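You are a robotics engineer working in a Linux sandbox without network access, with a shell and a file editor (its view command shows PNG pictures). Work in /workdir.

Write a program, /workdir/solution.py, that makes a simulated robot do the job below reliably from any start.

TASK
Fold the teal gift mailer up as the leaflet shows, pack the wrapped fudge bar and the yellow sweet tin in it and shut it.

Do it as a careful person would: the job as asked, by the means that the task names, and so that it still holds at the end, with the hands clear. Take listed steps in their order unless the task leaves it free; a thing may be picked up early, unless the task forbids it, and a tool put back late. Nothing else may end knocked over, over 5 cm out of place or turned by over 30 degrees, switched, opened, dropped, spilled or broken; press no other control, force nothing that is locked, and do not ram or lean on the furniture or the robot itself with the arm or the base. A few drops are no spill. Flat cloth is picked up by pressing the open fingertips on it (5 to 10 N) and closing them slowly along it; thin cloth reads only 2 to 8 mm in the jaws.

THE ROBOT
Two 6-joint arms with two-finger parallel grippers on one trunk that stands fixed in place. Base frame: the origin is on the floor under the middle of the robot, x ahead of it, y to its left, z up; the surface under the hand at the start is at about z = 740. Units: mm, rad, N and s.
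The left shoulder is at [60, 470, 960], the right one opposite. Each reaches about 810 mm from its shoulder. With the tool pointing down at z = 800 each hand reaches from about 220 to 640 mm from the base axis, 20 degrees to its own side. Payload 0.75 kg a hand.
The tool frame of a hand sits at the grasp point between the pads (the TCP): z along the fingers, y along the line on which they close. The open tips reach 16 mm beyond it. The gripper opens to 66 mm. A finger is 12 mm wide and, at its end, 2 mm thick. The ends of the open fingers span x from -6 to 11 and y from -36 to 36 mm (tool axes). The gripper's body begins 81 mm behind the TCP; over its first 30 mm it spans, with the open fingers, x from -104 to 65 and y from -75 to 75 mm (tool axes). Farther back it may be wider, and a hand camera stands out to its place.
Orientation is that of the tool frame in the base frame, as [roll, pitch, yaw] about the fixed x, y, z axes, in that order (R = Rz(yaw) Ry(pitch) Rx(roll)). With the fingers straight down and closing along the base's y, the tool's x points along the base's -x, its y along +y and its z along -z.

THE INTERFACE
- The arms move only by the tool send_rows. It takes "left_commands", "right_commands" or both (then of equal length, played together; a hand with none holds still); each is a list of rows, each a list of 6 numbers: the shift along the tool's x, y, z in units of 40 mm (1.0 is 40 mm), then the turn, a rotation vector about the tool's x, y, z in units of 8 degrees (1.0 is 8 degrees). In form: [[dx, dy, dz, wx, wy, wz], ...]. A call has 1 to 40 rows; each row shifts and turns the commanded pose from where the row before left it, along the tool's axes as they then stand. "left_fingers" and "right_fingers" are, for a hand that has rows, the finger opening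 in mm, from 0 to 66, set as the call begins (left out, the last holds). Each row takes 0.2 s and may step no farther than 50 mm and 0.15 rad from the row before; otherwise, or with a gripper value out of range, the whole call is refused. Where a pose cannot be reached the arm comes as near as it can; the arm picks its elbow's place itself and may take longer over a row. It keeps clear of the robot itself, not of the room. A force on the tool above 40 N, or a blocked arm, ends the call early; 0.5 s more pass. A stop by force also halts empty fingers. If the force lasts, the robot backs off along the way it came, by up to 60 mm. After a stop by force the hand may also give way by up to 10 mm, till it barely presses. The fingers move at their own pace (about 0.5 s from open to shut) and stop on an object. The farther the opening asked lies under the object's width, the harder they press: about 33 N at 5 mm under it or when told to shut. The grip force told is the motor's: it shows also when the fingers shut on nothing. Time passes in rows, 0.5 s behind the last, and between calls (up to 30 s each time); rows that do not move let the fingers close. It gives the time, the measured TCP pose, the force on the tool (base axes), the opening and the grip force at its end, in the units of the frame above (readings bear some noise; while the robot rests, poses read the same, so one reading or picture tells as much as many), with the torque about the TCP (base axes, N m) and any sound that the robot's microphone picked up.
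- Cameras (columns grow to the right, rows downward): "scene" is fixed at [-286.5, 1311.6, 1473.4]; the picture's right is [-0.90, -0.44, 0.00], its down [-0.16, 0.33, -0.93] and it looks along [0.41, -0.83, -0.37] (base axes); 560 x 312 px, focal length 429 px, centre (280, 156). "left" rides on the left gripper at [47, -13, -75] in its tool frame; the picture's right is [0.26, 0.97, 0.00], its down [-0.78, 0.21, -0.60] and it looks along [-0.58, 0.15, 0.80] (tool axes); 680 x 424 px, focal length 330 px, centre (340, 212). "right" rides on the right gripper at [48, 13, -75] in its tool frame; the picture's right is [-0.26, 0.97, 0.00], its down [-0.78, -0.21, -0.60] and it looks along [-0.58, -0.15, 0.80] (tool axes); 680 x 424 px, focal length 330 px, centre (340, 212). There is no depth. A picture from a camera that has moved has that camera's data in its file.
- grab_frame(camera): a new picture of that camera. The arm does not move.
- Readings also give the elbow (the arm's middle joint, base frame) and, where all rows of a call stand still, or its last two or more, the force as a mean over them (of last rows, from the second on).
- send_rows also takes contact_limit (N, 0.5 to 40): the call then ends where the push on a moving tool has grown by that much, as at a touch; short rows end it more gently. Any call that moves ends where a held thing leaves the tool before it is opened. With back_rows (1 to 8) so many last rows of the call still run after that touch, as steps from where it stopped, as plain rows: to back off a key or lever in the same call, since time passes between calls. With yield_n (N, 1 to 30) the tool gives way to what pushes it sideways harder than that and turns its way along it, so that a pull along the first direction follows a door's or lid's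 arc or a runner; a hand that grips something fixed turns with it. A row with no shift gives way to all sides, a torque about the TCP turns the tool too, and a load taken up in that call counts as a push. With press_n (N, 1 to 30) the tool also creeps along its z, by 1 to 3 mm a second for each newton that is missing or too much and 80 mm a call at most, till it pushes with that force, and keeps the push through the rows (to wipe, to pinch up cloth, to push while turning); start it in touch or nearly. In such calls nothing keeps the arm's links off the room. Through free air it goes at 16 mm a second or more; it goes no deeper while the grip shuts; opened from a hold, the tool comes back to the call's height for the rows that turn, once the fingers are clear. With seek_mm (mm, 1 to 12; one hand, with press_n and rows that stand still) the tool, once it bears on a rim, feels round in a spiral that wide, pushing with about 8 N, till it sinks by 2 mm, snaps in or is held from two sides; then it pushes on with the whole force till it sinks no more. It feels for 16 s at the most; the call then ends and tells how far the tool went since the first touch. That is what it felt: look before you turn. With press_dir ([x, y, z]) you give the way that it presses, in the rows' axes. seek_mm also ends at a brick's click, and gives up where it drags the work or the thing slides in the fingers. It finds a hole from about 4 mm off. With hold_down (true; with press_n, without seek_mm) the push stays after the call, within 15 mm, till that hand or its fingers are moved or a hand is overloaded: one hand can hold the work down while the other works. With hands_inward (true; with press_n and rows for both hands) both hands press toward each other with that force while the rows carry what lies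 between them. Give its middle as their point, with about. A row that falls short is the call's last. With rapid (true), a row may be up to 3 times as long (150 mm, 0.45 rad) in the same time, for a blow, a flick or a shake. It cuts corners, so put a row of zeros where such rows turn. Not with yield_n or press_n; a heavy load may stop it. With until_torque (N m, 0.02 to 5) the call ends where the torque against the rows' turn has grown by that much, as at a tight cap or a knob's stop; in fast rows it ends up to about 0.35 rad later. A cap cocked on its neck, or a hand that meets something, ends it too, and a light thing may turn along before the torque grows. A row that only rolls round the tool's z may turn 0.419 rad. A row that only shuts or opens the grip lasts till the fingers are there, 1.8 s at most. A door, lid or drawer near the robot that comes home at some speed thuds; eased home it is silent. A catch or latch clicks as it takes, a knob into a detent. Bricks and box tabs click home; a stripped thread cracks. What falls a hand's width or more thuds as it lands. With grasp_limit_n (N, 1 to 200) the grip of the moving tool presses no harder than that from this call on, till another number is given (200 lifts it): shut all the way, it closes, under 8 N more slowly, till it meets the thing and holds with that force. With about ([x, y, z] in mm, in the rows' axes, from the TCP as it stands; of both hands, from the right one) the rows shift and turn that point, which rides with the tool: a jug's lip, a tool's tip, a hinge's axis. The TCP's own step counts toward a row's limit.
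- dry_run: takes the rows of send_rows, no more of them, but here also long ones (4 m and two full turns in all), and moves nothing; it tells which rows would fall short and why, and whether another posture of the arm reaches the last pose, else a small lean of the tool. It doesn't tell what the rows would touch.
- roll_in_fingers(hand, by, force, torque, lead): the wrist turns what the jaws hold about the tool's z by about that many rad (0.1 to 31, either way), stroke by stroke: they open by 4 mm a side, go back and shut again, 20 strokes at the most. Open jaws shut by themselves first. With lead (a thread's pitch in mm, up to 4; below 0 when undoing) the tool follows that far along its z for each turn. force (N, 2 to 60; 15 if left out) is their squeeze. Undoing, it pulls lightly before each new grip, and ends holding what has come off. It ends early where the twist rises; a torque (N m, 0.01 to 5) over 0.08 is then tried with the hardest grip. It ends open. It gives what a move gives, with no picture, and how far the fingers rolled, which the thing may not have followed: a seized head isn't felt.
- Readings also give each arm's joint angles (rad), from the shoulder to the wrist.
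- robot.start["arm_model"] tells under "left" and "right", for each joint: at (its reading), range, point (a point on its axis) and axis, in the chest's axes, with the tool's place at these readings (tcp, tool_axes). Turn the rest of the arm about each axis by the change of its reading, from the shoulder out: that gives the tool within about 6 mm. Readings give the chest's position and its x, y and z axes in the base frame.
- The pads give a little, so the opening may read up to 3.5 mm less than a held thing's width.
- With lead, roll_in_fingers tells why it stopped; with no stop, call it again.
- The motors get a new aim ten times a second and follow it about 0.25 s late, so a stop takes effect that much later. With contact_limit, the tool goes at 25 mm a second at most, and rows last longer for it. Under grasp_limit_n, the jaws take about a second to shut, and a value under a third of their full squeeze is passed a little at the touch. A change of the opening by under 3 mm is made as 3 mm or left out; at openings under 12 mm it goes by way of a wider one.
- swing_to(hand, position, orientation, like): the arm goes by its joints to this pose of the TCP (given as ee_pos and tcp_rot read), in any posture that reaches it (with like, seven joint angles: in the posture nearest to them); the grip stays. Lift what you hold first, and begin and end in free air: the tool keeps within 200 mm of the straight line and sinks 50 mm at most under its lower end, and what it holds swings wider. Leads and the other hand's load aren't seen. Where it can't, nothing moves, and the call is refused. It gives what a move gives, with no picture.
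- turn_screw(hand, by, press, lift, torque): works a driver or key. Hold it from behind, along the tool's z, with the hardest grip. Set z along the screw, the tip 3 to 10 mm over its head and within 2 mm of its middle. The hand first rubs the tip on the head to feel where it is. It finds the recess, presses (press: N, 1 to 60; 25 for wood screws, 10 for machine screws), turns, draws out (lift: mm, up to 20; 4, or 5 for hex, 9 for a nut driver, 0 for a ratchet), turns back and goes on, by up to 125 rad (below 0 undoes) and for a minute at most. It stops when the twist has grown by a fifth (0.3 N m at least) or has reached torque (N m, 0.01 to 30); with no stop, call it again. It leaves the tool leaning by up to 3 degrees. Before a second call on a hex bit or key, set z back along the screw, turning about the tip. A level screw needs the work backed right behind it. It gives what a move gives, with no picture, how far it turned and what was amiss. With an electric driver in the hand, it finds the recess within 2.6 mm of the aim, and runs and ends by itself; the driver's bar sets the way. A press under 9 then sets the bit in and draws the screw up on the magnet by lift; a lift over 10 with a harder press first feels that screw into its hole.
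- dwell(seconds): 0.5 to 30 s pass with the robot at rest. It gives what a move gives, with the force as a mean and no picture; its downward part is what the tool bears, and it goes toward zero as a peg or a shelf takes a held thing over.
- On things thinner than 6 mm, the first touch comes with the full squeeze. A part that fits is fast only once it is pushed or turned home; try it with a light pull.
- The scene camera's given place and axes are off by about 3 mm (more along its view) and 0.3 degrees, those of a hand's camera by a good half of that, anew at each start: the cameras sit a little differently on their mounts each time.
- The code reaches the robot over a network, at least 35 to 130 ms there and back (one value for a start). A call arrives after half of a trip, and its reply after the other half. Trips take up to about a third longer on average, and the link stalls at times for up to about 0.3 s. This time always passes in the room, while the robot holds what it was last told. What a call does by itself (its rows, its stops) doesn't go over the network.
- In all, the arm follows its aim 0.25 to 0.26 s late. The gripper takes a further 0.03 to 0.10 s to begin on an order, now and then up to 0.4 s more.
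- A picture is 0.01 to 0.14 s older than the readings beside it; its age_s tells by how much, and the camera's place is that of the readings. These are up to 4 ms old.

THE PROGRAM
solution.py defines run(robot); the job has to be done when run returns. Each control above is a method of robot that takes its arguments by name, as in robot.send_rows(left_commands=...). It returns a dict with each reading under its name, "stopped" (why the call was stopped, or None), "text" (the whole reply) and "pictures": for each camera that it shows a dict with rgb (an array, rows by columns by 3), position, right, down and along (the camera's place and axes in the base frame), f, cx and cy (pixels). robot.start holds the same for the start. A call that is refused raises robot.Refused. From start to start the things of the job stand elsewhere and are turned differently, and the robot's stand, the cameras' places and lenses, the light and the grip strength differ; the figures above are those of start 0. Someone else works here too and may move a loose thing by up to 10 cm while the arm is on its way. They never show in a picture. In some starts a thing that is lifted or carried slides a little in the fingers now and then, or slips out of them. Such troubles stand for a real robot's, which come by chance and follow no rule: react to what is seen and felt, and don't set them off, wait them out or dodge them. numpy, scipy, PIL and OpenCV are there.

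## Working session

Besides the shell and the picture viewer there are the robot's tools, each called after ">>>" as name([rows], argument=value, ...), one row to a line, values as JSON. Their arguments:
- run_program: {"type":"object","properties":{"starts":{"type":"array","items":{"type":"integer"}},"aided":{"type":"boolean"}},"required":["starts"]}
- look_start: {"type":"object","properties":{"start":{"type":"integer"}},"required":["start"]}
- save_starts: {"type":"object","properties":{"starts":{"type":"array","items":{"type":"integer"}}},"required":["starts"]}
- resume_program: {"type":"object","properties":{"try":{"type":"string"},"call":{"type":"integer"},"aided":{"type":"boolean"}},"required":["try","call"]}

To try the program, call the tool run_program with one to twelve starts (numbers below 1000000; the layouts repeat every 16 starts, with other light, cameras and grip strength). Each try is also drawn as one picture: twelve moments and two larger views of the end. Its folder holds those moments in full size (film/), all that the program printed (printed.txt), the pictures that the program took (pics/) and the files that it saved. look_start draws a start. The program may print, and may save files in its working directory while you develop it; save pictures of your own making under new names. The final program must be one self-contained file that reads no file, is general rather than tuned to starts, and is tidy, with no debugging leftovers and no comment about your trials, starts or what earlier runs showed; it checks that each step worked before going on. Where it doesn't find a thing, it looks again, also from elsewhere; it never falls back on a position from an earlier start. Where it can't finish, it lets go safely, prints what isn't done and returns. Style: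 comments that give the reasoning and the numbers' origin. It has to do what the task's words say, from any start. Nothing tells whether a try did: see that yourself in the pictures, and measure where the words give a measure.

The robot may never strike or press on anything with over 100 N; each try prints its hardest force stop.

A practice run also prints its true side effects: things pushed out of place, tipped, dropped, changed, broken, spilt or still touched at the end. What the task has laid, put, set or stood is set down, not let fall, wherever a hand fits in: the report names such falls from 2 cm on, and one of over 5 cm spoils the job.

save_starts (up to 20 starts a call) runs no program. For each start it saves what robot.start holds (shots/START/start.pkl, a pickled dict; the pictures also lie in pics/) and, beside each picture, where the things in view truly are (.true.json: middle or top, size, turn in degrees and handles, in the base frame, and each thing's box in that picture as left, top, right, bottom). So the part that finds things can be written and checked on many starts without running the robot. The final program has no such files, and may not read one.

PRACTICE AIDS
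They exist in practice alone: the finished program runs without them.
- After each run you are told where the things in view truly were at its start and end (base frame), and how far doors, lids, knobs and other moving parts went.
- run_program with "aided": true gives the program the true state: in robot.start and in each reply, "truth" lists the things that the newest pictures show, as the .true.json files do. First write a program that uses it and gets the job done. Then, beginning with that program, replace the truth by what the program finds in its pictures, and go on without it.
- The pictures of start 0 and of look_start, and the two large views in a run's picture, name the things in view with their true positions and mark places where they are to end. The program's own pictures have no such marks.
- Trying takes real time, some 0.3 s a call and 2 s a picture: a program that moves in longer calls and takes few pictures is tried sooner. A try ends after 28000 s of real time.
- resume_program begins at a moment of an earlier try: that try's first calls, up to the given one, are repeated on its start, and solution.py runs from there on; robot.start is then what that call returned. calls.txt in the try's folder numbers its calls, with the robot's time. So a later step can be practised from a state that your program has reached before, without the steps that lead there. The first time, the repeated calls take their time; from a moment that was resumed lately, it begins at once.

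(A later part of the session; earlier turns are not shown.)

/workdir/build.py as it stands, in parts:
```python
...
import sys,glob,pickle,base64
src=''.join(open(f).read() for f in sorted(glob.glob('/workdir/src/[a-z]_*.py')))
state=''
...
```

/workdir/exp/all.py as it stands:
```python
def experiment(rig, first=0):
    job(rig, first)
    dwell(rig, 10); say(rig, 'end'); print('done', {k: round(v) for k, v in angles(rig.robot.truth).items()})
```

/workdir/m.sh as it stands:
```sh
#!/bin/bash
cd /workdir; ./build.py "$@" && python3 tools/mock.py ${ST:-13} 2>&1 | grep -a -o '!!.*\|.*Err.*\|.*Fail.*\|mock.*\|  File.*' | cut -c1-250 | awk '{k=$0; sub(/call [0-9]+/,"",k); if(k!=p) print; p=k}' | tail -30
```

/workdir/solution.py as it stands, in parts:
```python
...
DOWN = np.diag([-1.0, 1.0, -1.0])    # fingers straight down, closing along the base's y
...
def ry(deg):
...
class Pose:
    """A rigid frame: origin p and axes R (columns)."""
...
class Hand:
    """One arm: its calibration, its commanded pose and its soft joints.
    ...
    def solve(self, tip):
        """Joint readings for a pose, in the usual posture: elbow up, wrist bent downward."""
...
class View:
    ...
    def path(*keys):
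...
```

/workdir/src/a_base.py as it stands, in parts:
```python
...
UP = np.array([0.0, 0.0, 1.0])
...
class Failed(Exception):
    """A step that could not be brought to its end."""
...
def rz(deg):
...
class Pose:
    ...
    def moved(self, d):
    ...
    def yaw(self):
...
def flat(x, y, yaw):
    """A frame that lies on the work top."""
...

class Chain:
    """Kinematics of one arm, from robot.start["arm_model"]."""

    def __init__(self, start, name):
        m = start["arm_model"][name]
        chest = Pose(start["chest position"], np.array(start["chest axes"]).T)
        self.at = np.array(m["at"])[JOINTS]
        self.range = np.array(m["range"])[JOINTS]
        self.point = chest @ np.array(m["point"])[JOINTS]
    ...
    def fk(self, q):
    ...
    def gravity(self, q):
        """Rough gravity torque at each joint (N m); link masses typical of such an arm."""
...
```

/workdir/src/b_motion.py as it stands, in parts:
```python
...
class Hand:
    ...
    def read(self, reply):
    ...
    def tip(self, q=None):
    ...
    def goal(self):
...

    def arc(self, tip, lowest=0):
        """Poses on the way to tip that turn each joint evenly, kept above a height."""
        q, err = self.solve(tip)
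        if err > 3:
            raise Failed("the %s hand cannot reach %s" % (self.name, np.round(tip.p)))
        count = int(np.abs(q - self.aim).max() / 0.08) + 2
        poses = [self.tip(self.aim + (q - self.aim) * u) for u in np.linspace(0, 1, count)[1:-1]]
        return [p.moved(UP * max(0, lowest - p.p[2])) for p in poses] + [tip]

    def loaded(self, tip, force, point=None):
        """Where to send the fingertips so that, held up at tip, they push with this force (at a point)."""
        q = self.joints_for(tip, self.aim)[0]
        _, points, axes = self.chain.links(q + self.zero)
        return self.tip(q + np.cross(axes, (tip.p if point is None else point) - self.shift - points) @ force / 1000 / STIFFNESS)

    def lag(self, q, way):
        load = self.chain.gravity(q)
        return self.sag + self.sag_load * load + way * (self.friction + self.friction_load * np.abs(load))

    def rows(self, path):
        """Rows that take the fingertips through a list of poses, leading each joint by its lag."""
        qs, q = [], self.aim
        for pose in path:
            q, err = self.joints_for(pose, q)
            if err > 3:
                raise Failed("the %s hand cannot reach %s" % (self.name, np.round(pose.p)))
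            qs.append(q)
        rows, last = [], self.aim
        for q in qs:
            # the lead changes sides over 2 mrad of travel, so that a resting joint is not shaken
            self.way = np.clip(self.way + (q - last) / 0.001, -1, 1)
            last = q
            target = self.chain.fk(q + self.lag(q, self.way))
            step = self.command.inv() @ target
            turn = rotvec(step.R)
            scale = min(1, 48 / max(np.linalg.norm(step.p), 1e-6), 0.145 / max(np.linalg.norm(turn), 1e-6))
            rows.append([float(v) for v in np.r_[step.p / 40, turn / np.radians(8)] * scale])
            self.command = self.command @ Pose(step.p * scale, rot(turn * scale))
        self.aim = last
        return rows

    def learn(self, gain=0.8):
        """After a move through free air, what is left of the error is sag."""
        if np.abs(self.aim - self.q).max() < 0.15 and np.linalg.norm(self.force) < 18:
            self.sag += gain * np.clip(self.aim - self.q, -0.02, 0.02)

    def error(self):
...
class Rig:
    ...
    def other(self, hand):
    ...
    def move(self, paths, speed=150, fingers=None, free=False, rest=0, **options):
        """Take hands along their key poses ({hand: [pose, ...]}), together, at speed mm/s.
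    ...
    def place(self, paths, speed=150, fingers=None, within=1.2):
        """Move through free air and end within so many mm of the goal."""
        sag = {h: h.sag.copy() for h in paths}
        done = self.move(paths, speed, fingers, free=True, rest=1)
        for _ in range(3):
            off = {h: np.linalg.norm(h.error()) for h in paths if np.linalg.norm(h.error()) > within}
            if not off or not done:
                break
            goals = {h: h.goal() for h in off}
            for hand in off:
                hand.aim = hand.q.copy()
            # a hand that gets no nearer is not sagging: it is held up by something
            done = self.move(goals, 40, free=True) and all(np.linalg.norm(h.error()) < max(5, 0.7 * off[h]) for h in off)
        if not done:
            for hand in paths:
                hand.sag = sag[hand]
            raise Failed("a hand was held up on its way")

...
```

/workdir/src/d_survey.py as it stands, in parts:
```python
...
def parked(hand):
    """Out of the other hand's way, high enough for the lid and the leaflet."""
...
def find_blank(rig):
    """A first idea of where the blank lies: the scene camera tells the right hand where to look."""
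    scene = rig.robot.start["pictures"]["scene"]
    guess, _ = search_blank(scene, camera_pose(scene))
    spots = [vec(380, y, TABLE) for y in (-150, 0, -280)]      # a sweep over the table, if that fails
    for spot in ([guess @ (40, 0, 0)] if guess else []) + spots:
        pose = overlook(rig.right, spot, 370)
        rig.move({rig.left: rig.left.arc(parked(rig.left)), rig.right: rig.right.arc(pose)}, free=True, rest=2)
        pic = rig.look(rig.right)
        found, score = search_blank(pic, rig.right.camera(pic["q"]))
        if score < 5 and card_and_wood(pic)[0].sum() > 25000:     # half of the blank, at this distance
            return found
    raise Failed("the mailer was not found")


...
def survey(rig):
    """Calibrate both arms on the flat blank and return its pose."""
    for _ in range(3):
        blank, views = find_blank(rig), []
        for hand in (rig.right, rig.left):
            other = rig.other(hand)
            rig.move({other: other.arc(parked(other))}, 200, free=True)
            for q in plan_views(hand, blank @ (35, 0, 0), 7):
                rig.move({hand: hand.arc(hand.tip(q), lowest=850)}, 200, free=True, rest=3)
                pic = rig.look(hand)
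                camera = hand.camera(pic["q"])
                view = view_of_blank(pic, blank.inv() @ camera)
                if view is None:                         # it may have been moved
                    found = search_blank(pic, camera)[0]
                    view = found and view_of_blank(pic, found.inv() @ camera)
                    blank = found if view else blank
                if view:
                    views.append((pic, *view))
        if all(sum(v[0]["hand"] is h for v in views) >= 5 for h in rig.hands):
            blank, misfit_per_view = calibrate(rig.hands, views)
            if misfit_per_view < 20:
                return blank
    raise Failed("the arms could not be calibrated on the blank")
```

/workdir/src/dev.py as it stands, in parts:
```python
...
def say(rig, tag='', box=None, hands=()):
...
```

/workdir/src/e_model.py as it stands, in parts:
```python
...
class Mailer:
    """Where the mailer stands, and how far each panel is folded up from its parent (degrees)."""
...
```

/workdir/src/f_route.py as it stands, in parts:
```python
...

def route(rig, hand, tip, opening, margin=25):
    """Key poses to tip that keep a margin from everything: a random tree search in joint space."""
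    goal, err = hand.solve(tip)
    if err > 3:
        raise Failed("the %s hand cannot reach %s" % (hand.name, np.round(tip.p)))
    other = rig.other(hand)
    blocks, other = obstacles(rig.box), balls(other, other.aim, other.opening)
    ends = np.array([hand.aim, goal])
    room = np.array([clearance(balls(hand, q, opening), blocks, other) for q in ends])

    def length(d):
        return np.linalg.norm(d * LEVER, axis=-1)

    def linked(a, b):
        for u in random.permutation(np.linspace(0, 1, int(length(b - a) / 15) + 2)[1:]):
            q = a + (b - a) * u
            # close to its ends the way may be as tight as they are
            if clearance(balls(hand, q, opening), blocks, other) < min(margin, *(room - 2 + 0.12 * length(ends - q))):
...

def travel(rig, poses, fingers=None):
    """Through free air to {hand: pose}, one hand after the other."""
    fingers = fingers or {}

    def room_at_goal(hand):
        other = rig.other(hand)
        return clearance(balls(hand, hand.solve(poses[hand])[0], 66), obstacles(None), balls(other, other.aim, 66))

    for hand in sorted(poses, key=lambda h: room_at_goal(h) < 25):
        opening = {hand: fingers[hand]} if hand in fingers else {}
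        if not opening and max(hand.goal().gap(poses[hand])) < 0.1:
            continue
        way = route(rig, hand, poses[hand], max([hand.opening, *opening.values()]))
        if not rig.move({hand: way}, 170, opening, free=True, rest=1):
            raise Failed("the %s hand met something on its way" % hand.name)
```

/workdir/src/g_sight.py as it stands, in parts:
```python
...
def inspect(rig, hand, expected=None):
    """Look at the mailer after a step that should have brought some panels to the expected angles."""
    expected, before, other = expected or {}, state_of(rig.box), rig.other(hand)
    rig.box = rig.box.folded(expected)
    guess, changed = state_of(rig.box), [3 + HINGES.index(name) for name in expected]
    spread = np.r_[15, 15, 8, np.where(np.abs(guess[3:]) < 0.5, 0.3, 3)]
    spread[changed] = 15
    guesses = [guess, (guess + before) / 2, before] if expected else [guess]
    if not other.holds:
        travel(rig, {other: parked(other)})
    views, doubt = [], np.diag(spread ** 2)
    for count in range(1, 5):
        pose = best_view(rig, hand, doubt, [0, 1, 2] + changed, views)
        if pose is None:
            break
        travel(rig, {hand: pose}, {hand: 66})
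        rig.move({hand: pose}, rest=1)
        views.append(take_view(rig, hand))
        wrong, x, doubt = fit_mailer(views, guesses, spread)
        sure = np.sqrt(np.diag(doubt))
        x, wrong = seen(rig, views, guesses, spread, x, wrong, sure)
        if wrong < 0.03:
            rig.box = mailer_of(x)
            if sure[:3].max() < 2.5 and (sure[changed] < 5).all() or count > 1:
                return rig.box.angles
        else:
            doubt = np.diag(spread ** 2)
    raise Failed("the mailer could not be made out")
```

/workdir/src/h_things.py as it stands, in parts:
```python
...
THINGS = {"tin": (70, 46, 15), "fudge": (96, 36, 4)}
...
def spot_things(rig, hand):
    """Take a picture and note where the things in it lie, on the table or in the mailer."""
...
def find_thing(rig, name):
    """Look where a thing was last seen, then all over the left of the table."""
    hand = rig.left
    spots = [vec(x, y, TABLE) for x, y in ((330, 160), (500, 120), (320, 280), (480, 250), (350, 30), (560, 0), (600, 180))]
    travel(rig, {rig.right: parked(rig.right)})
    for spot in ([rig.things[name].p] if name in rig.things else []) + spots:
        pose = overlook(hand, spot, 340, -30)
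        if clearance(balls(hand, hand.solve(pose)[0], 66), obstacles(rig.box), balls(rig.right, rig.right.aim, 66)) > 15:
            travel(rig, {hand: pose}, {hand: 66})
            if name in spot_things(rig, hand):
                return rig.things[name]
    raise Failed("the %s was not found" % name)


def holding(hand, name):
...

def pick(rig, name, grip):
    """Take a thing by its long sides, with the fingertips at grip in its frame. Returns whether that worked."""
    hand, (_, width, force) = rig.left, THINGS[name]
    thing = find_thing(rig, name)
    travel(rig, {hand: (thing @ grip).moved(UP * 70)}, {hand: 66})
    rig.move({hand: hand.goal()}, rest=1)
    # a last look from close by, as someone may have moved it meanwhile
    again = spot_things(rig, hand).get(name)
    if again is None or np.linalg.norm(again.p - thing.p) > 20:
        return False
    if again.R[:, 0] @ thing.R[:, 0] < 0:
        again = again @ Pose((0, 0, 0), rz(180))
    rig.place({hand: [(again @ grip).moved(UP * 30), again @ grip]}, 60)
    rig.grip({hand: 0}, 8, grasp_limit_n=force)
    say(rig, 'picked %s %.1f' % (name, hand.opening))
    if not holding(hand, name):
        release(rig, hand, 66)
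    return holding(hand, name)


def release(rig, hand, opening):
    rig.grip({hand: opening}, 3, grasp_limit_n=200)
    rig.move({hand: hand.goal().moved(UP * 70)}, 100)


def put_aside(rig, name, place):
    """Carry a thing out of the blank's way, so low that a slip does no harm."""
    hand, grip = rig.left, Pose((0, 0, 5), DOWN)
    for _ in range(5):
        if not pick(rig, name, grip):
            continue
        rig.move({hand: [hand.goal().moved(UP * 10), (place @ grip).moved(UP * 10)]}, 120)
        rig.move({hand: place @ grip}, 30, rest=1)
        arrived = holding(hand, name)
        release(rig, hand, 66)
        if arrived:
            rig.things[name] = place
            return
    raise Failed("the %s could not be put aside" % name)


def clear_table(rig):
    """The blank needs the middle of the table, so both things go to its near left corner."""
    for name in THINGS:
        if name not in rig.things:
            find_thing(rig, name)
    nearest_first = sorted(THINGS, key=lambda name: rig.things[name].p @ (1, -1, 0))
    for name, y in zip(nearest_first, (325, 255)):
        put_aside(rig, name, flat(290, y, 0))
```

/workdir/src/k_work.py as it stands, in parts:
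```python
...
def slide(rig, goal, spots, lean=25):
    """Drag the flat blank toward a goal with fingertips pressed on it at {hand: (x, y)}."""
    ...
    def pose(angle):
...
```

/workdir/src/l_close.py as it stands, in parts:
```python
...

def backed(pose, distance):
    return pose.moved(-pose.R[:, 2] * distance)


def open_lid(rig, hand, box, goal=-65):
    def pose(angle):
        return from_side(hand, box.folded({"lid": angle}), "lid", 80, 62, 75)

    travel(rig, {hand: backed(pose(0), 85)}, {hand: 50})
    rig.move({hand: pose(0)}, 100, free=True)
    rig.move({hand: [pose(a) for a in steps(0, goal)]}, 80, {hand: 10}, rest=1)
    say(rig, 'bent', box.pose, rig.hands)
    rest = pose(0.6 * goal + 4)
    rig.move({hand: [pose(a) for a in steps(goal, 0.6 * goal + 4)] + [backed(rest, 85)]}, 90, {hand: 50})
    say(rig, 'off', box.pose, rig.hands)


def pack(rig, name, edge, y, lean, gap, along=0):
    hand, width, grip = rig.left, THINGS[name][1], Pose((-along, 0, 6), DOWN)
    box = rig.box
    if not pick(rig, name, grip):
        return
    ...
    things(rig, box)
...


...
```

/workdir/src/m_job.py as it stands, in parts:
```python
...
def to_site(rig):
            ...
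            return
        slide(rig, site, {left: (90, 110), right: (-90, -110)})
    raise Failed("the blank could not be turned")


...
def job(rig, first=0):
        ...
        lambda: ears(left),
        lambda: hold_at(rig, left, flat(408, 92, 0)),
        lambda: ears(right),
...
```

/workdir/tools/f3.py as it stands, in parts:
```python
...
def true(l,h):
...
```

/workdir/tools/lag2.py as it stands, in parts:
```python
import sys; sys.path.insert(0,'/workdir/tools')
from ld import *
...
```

```bash
cd /workdir && python3 - <<'E'
import re
def sub(f,a,b):
    s=open(f).read(); assert s.count(a)==1,(f,a,s.count(a)); open(f,'w').write(s.replace(a,b))
f='src/b_motion.py'
s=open(f).read()
a=s.index('    def arc(self'); b=s.index('    def loaded(')
s=s[:a]+s[b:]; open(f,'w').write(s)
sub(f,'''    def lag(self, q, way):
        load = self.chain.gravity(q)
        return self.sag + self.sag_load * load + way * (self.friction + self.friction_load * np.abs(load))
''','''    def lag(self, q):
        """How far each joint's command has to lead it: for its sag, and either way for its friction."""
        load = self.chain.gravity(q)
        return self.sag + self.sag_load * load, self.friction + self.friction_load * np.abs(load)
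''')
sub(f,'''            target = self.chain.fk(q + self.lag(q, self.way))
''','''            sag, friction = self.lag(q)
            target = self.chain.fk(q + sag + self.way * friction)
''')
sub(f,'''    def learn(self, gain=0.8):
        """After a move through free air, what is left of the error is sag."""
        if np.abs(self.aim - self.q).max() < 0.15 and np.linalg.norm(self.force) < 18:
            self.sag += gain * np.clip(self.aim - self.q, -0.02, 0.02)
''','''    def learn(self):
        """After a move through free air, the part of a joint's lag that friction cannot explain is sag."""
        if np.abs(self.aim - self.q).max() < 0.15 and np.linalg.norm(self.force) < 18:
            friction = self.lag(self.q)[1]
            lead = self.way * friction + np.clip(self.aim - self.q, -0.02, 0.02)
            self.way = np.clip(lead / friction, -1, 1)
            self.sag += 0.7 * (lead - self.way * friction)
''')
sub(f,"< max(5, 0.7 * off[h])","< max(7, 0.7 * off[h])")
f='src/d_survey.py'
sub(f,"rig.move({rig.left: rig.left.arc(parked(rig.left)), rig.right: rig.right.arc(pose)}, free=True, rest=2)",
      "travel(rig, {rig.left: parked(rig.left), rig.right: pose}, rest=2)")
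sub(f,'''            rig.move({other: other.arc(parked(other))}, 200, free=True)
''','''            travel(rig, {other: parked(other)})
''')
sub(f,"rig.move({hand: hand.arc(hand.tip(q), lowest=850)}, 200, free=True, rest=3)","travel(rig, {hand: hand.tip(q)}, rest=3)")
f='src/f_route.py'
sub(f,"def route(rig, hand, tip, opening, margin=25):","def route(rig, hand, tip, opening):")
sub(f,'''    ends = np.array([hand.aim, goal])
''','''    ends = np.array([hand.aim, goal])
    margin = 25 if rig.box else 50            # till the mailer is found, the arms are not calibrated either
''')
sub(f,"def travel(rig, poses, fingers=None):","def travel(rig, poses, fingers=None, rest=1):")
sub(f,"free=True, rest=1):\n            raise","free=True, rest=rest):\n            raise")
sub('src/m_job.py','''        slide(rig, site, {left: (90, 110), right: (-90, -110)})
''','''        if rig.box.pose.yaw() < 0:            # in two goes, so that each hand stays on its own side
            slide(rig, flat(415, -35, 30), {left: (0, 150), right: (0, -150)})
        else:
            slide(rig, site, {left: (90, 110), right: (-90, -110)})
''')
sub('src/g_sight.py','''        travel(rig, {hand: pose}, {hand: 66})
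        rig.move({hand: pose}, rest=1)
''','''        travel(rig, {hand: pose}, {hand: 66}, rest=3)
''')
sub('src/h_things.py','''    travel(rig, {hand: (thing @ grip).moved(UP * 70)}, {hand: 66})
    rig.move({hand: hand.goal()}, rest=1)
''','''    travel(rig, {hand: (thing @ grip).moved(UP * 70)}, {hand: 66}, rest=3)
''')
sub('src/h_things.py',"            travel(rig, {hand: pose}, {hand: 66})\n","            travel(rig, {hand: pose}, {hand: 66}, rest=3)\n")
E
cat > exp/site.py <<'E'
def experiment(rig, first=0):
    rig.box = Mailer(survey(rig)); clear_table(rig); to_site(rig)
E
./build.py exp/site.py; for s in 0 1 2 3 4 5 6 7 8 9 10 11 12 13 14 15; do echo "== $s"; python3 tools/mock.py $s 2>&1 | grep -a -o '!!.*\|.*Err.*\|.*Fail.*\|mock.*' | cut -c1-200 | head -6; done
```

```text
== 0
mock time 88 s, 46 calls
== 1
mock.py", line 96, in <module>
mock.py", line 95, in main
mock time %.0f s, %d calls'%(m.t,m.n))
    raise Failed("the %s hand cannot reach %s" % (hand.name, np.round(tip.p)))
solution.Failed: the left hand cannot reach [522.  36. 815.]
== 2
mock.py", line 96, in <module>
mock.py", line 95, in main
mock time %.0f s, %d calls'%(m.t,m.n))
    raise Failed("the %s hand cannot reach %s" % (hand.name, np.round(tip.p)))
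solution.Failed: the left hand cannot reach [553. 108. 815.]
== 3
mock.py", line 96, in <module>
mock.py", line 95, in main
mock time %.0f s, %d calls'%(m.t,m.n))
    raise Failed("the %s hand cannot reach %s" % (hand.name, np.round(tip.p)))
solution.Failed: the left hand cannot reach [540.  78. 815.]
== 4
mock time 89 s, 46 calls
== 5
mock time 73 s, 37 calls
== 6
mock time 73 s, 37 calls
== 7
mock time 88 s, 46 calls
== 8
mock time 70 s, 37 calls
== 9
!! call 20 {'right fingers platform': 10}
mock time 71 s, 37 calls
== 10
mock time 86 s, 46 calls
== 11
mock.py", line 96, in <module>
mock.py", line 95, in main
mock time %.0f s, %d calls'%(m.t,m.n))
    raise Failed("the %s hand cannot reach %s" % (hand.name, np.round(tip.p)))
solution.Failed: the left hand cannot reach [569. 105. 815.]
== 12
mock.py", line 96, in <module>
mock.py", line 95, in main
mock time %.0f s, %d calls'%(m.t,m.n))
    raise Failed("the %s hand cannot reach %s" % (hand.name, np.round(tip.p)))
solution.Failed: the left hand cannot reach [557. 113. 815.]
== 13
mock time 70 s, 37 calls
== 14
mock time 85 s, 46 calls
== 15
mock.py", line 96, in <module>
mock.py", line 95, in main
mock time %.0f s, %d calls'%(m.t,m.n))
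    raise Failed("the %s hand cannot reach %s" % (hand.name, np.round(tip.p)))
solution.Failed: the left hand cannot reach [561.  72. 815.]
```

```bash
cd /workdir && cat > tools/reach_items.py <<'E'
import sys,pickle,json; sys.path.insert(0,'/workdir')
from solution import *
for n in range(16):
    st=pickle.load(open(f'/workdir/shots/{n}/start.pkl','rb')); h=Hand(st,'left'); T=json.load(open(f'/workdir/shots/{n}/pics/000_scene.true.json'))['things']; o=[]
    for w in ('mailer','tin','fudge'):
        t=[t for t in T if t['name'].endswith(w) or (w=='fudge' and w in t['name'])][0]; yaw=(t['yaw']+90)%180-90; p=flat(*t['centre'][:2],yaw)
        if w=='mailer': o.append('M %d %d %d'%(*t['centre'][:2],t['yaw']+90)); continue
        ok=[l for l in range(-40,41,10) if all((lambda q,e:e<.5 and q[2]>.3)(*h.solve(p@Pose((0,0,z),ry(-l)@DOWN))) for z in (5,65))]
        o.append('%s %d %d %d lean %s'%(w,*p.p[:2],yaw,(ok[0],ok[-1]) if ok else None))
    print(n,*o,sep=' | ')
E
python3 tools/reach_items.py
```

```text
0 | M 428 -168 -35 | tin 446 108 41 lean (-40, 40) | fudge 351 206 28 lean (-40, 40)
1 | M 369 -182 0 | tin 522 36 -20 lean (20, 40) | fudge 335 141 -12 lean (-40, 40)
2 | M 305 -172 28 | tin 553 108 19 lean (10, 40) | fudge 311 168 -29 lean (-40, 40)
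3 | M 379 -180 9 | tin 540 78 23 lean (20, 40) | fudge 359 131 -33 lean (-30, 40)
4 | M 272 -151 -3 | tin 496 116 43 lean (-30, 40) | fudge 307 142 5 lean (-40, 40)
5 | M 304 -176 8 | tin 486 172 43 lean (-40, 40) | fudge 360 157 -10 lean (-40, 40)
6 | M 368 -170 2 | tin 469 84 2 lean (-10, 40) | fudge 337 178 -28 lean (-40, 40)
7 | M 349 -185 -3 | tin 489 167 29 lean (-30, 40) | fudge 279 118 13 lean (-40, 40)
8 | M 327 -101 6 | tin 497 180 -5 lean (-20, 40) | fudge 305 221 -18 lean (-40, 40)
9 | M 316 -120 17 | tin 525 184 1 lean (-10, 40) | fudge 336 177 16 lean (-40, 40)
10 | M 269 -87 -3 | tin 429 111 6 lean (-30, 40) | fudge 333 211 22 lean (-40, 40)
11 | M 287 -144 -13 | tin 569 105 -5 lean (10, 40) | fudge 329 167 12 lean (-40, 40)
12 | M 349 -175 14 | tin 557 113 -1 lean (10, 40) | fudge 269 102 1 lean (-40, 40)
13 | M 327 -157 13 | tin 497 104 19 lean (-10, 40) | fudge 303 149 3 lean (-40, 40)
14 | M 359 -160 -28 | tin 490 188 -11 lean (-20, 40) | fudge 295 117 13 lean (-40, 40)
15 | M 388 -135 -21 | tin 561 72 -17 lean (20, 40) | fudge 275 212 -3 lean (-40, 40)
```

```bash
cd /workdir && cat > tools/ed.py <<'E'
def sub(f,a,b):
    f='/workdir/src/'+f+'.py'; s=open(f).read(); assert s.count(a)==1,(f,a,s.count(a)); open(f,'w').write(s.replace(a,b))
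def cut(f,a,b,new=''):
    """replace from a up to (not including) b; b None = end of file"""
    f='/workdir/src/'+f+'.py'; s=open(f).read(); assert s.count(a)==1,(f,a,s.count(a)); i=s.index(a); j=s.index(b,i+1) if b else len(s); open(f,'w').write(s[:i]+new+s[j:])
E
python3 - <<'E'
import sys; sys.path.insert(0,'/workdir/tools')
from ed import *
cut('h_things','def pick(rig','def release(','''def pick(rig, name, grips):
    """Take a thing by its long sides, with the first of some fingertip poses in its frame that the arm reaches.

    Returns that grip, or None if the thing is not in the fingers.
    """
    hand, thing = rig.left, find_thing(rig, name)
    grip = next((g for g in grips if hand.reaches(thing @ g) and hand.reaches(backed(thing @ g, 70))), None)
    if grip is None:
        raise Failed("the %s is out of reach" % name)
    travel(rig, {hand: backed(thing @ grip, 70)}, {hand: 66}, rest=3)
    # a last look from close by, as someone may have moved it meanwhile
    again = spot_things(rig, hand).get(name)
    if again is None or np.linalg.norm(again.p - thing.p) > 20:
        return None
    if again.R[:, 0] @ thing.R[:, 0] < 0:
        again = again @ Pose((0, 0, 0), rz(180))
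    rig.place({hand: [backed(again @ grip, 35), again @ grip]}, 60)
    rig.grip({hand: 0}, 8, grasp_limit_n=THINGS[name][2])
    say(rig, 'picked %s %.1f' % (name, hand.opening))
    if holding(hand, name):
        return grip
    release(rig, hand, 66)
    return None


''')
sub('h_things','''    hand, grip = rig.left, Pose((0, 0, 5), DOWN)
    for _ in range(5):
        if not pick(rig, name, grip):
            continue
''','''    hand = rig.left
    for _ in range(5):
        # leaning along the thing, the hand reaches farther
        grip = pick(rig, name, [Pose((0, 0, 5 + abs(lean) / 12), ry(-lean) @ DOWN) for lean in (0, 12, -12, 24, -24, 36, -36, 48)])
        if grip is None:
            continue
''')
sub('h_things','flat(290, y, 0)','flat(298, y, 0)')
sub('h_things','''    rig.move({hand: hand.goal().moved(UP * 70)}, 100)''','''    rig.move({hand: backed(hand.goal(), 70)}, 100)''')
sub('l_close','if not pick(rig, name, grip):','if not pick(rig, name, [grip]):')
cut('l_close','def backed(','def open_lid')
sub('a_base','class Chain:','''def backed(pose, distance):
    """A tool pose drawn back along its fingers."""
    return pose.moved(-pose.R[:, 2] * distance)


class Chain:''')
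sub('b_motion','    def loaded(','''    def reaches(self, tip):
        q, err = self.solve(tip)
        return err < 0.5 and min(q[2], q[4]) > 0.35       # off the stretched elbow and the straight wrist

    def loaded(''')
sub('m_job','flat(408, 92, 0)','flat(411, 92, 0)')
E
./build.py exp/site.py; for s in 0 1 2 3 4 5 6 7 8 9 10 11 12 13 14 15; do echo "== $s"; python3 tools/mock.py $s 2>&1 | grep -a -o '!!.*\|.*Err.*\|.*Failed:.*\|mock time [0-9].*' | cut -c1-200 | head -6; done
```

```text
== 0
mock time 88 s, 46 calls
== 1
mock time 77 s, 37 calls
== 2
mock time 71 s, 37 calls
== 3
!! call 15 {'left cam platform': 5}
!! call 16 {'left cam platform': 5}
!! call 17 {'left cam platform': 5}
!! call 18 {'left cam platform': -5}
mock time 74 s, 37 calls
== 4
mock time 89 s, 46 calls
== 5
mock time 73 s, 37 calls
== 6
mock time 73 s, 37 calls
== 7
mock time 88 s, 46 calls
== 8
mock time 70 s, 37 calls
== 9
!! call 20 {'right fingers platform': 10}
mock time 71 s, 37 calls
== 10
mock time 86 s, 46 calls
== 11
mock time 87 s, 46 calls
== 12
mock time 71 s, 37 calls
== 13
mock time 70 s, 37 calls
== 14
mock time 85 s, 46 calls
== 15
!! call 15 {'left cam platform': 6}
!! call 16 {'left cam platform': 6}
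!! call 17 {'left cam platform': 6}
!! call 18 {'left cam platform': -4}
mock time 89 s, 46 calls
```

```bash
cd /workdir && python3 - <<'E'
import sys; sys.path.insert(0,'/workdir/tools')
from ed import *
sub('h_things','''    rig.move({hand: backed(hand.goal(), 70)}, 100)''','''    rig.move({hand: hand.goal().moved(UP * 50)}, 100)''')
sub('h_things','hand.reaches(thing @ g) and hand.reaches(backed(thing @ g, 70))','hand.reaches((thing @ g).moved(UP * 50))')
E
./build.py exp/site.py; for s in 1 2 3 11 15; do echo "== $s"; python3 tools/mock.py $s 2>&1 | grep -a -o '!!.*\|.*Err.*\|.*Failed:.*\|mock time [0-9].*' | cut -c1-200 | head -6; done; ./m.sh exp/all.py
```

```text
== 1
mock time 77 s, 37 calls
== 2
mock time 70 s, 37 calls
== 3
solution.Failed: the left hand cannot reach [538.  77. 757.]
== 11
mock time 87 s, 46 calls
== 15
solution.Failed: the left hand cannot reach [561.  72. 746.]
!! call 94 {'hands': 13}
!! call 96 {'hands': 14}
!! call 109 {'left d405 platform': 9}
mock time 826 s, 370 calls
```

```bash
cd /workdir && python3 - <<'E'
import sys; sys.path.insert(0,'/workdir/tools')
from ed import *
sub('h_things','if hand.reaches((thing @ g).moved(UP * 50))','if hand.reaches(thing @ g) and hand.reaches((thing @ g).moved(UP * 50))')
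E
./build.py exp/site.py; for s in 3 15; do echo "== $s"; python3 tools/mock.py $s 2>&1 | grep -a -o '!!.*\|.*Err.*\|.*Failed:.*\|mock time [0-9].*' | cut -c1-200 | head -6; done; ./build.py exp/all.py
```

```text
== 3
!! call 15 {'left cam platform': 5}
!! call 16 {'left cam platform': 5}
!! call 17 {'left cam platform': 5}
!! call 18 {'left cam platform': 5}
mock time 74 s, 37 calls
== 15
!! call 15 {'left cam platform': 6}
!! call 16 {'left cam platform': 6}
!! call 17 {'left cam platform': 6}
!! call 18 {'left cam platform': 6}
mock time 89 s, 46 calls
```

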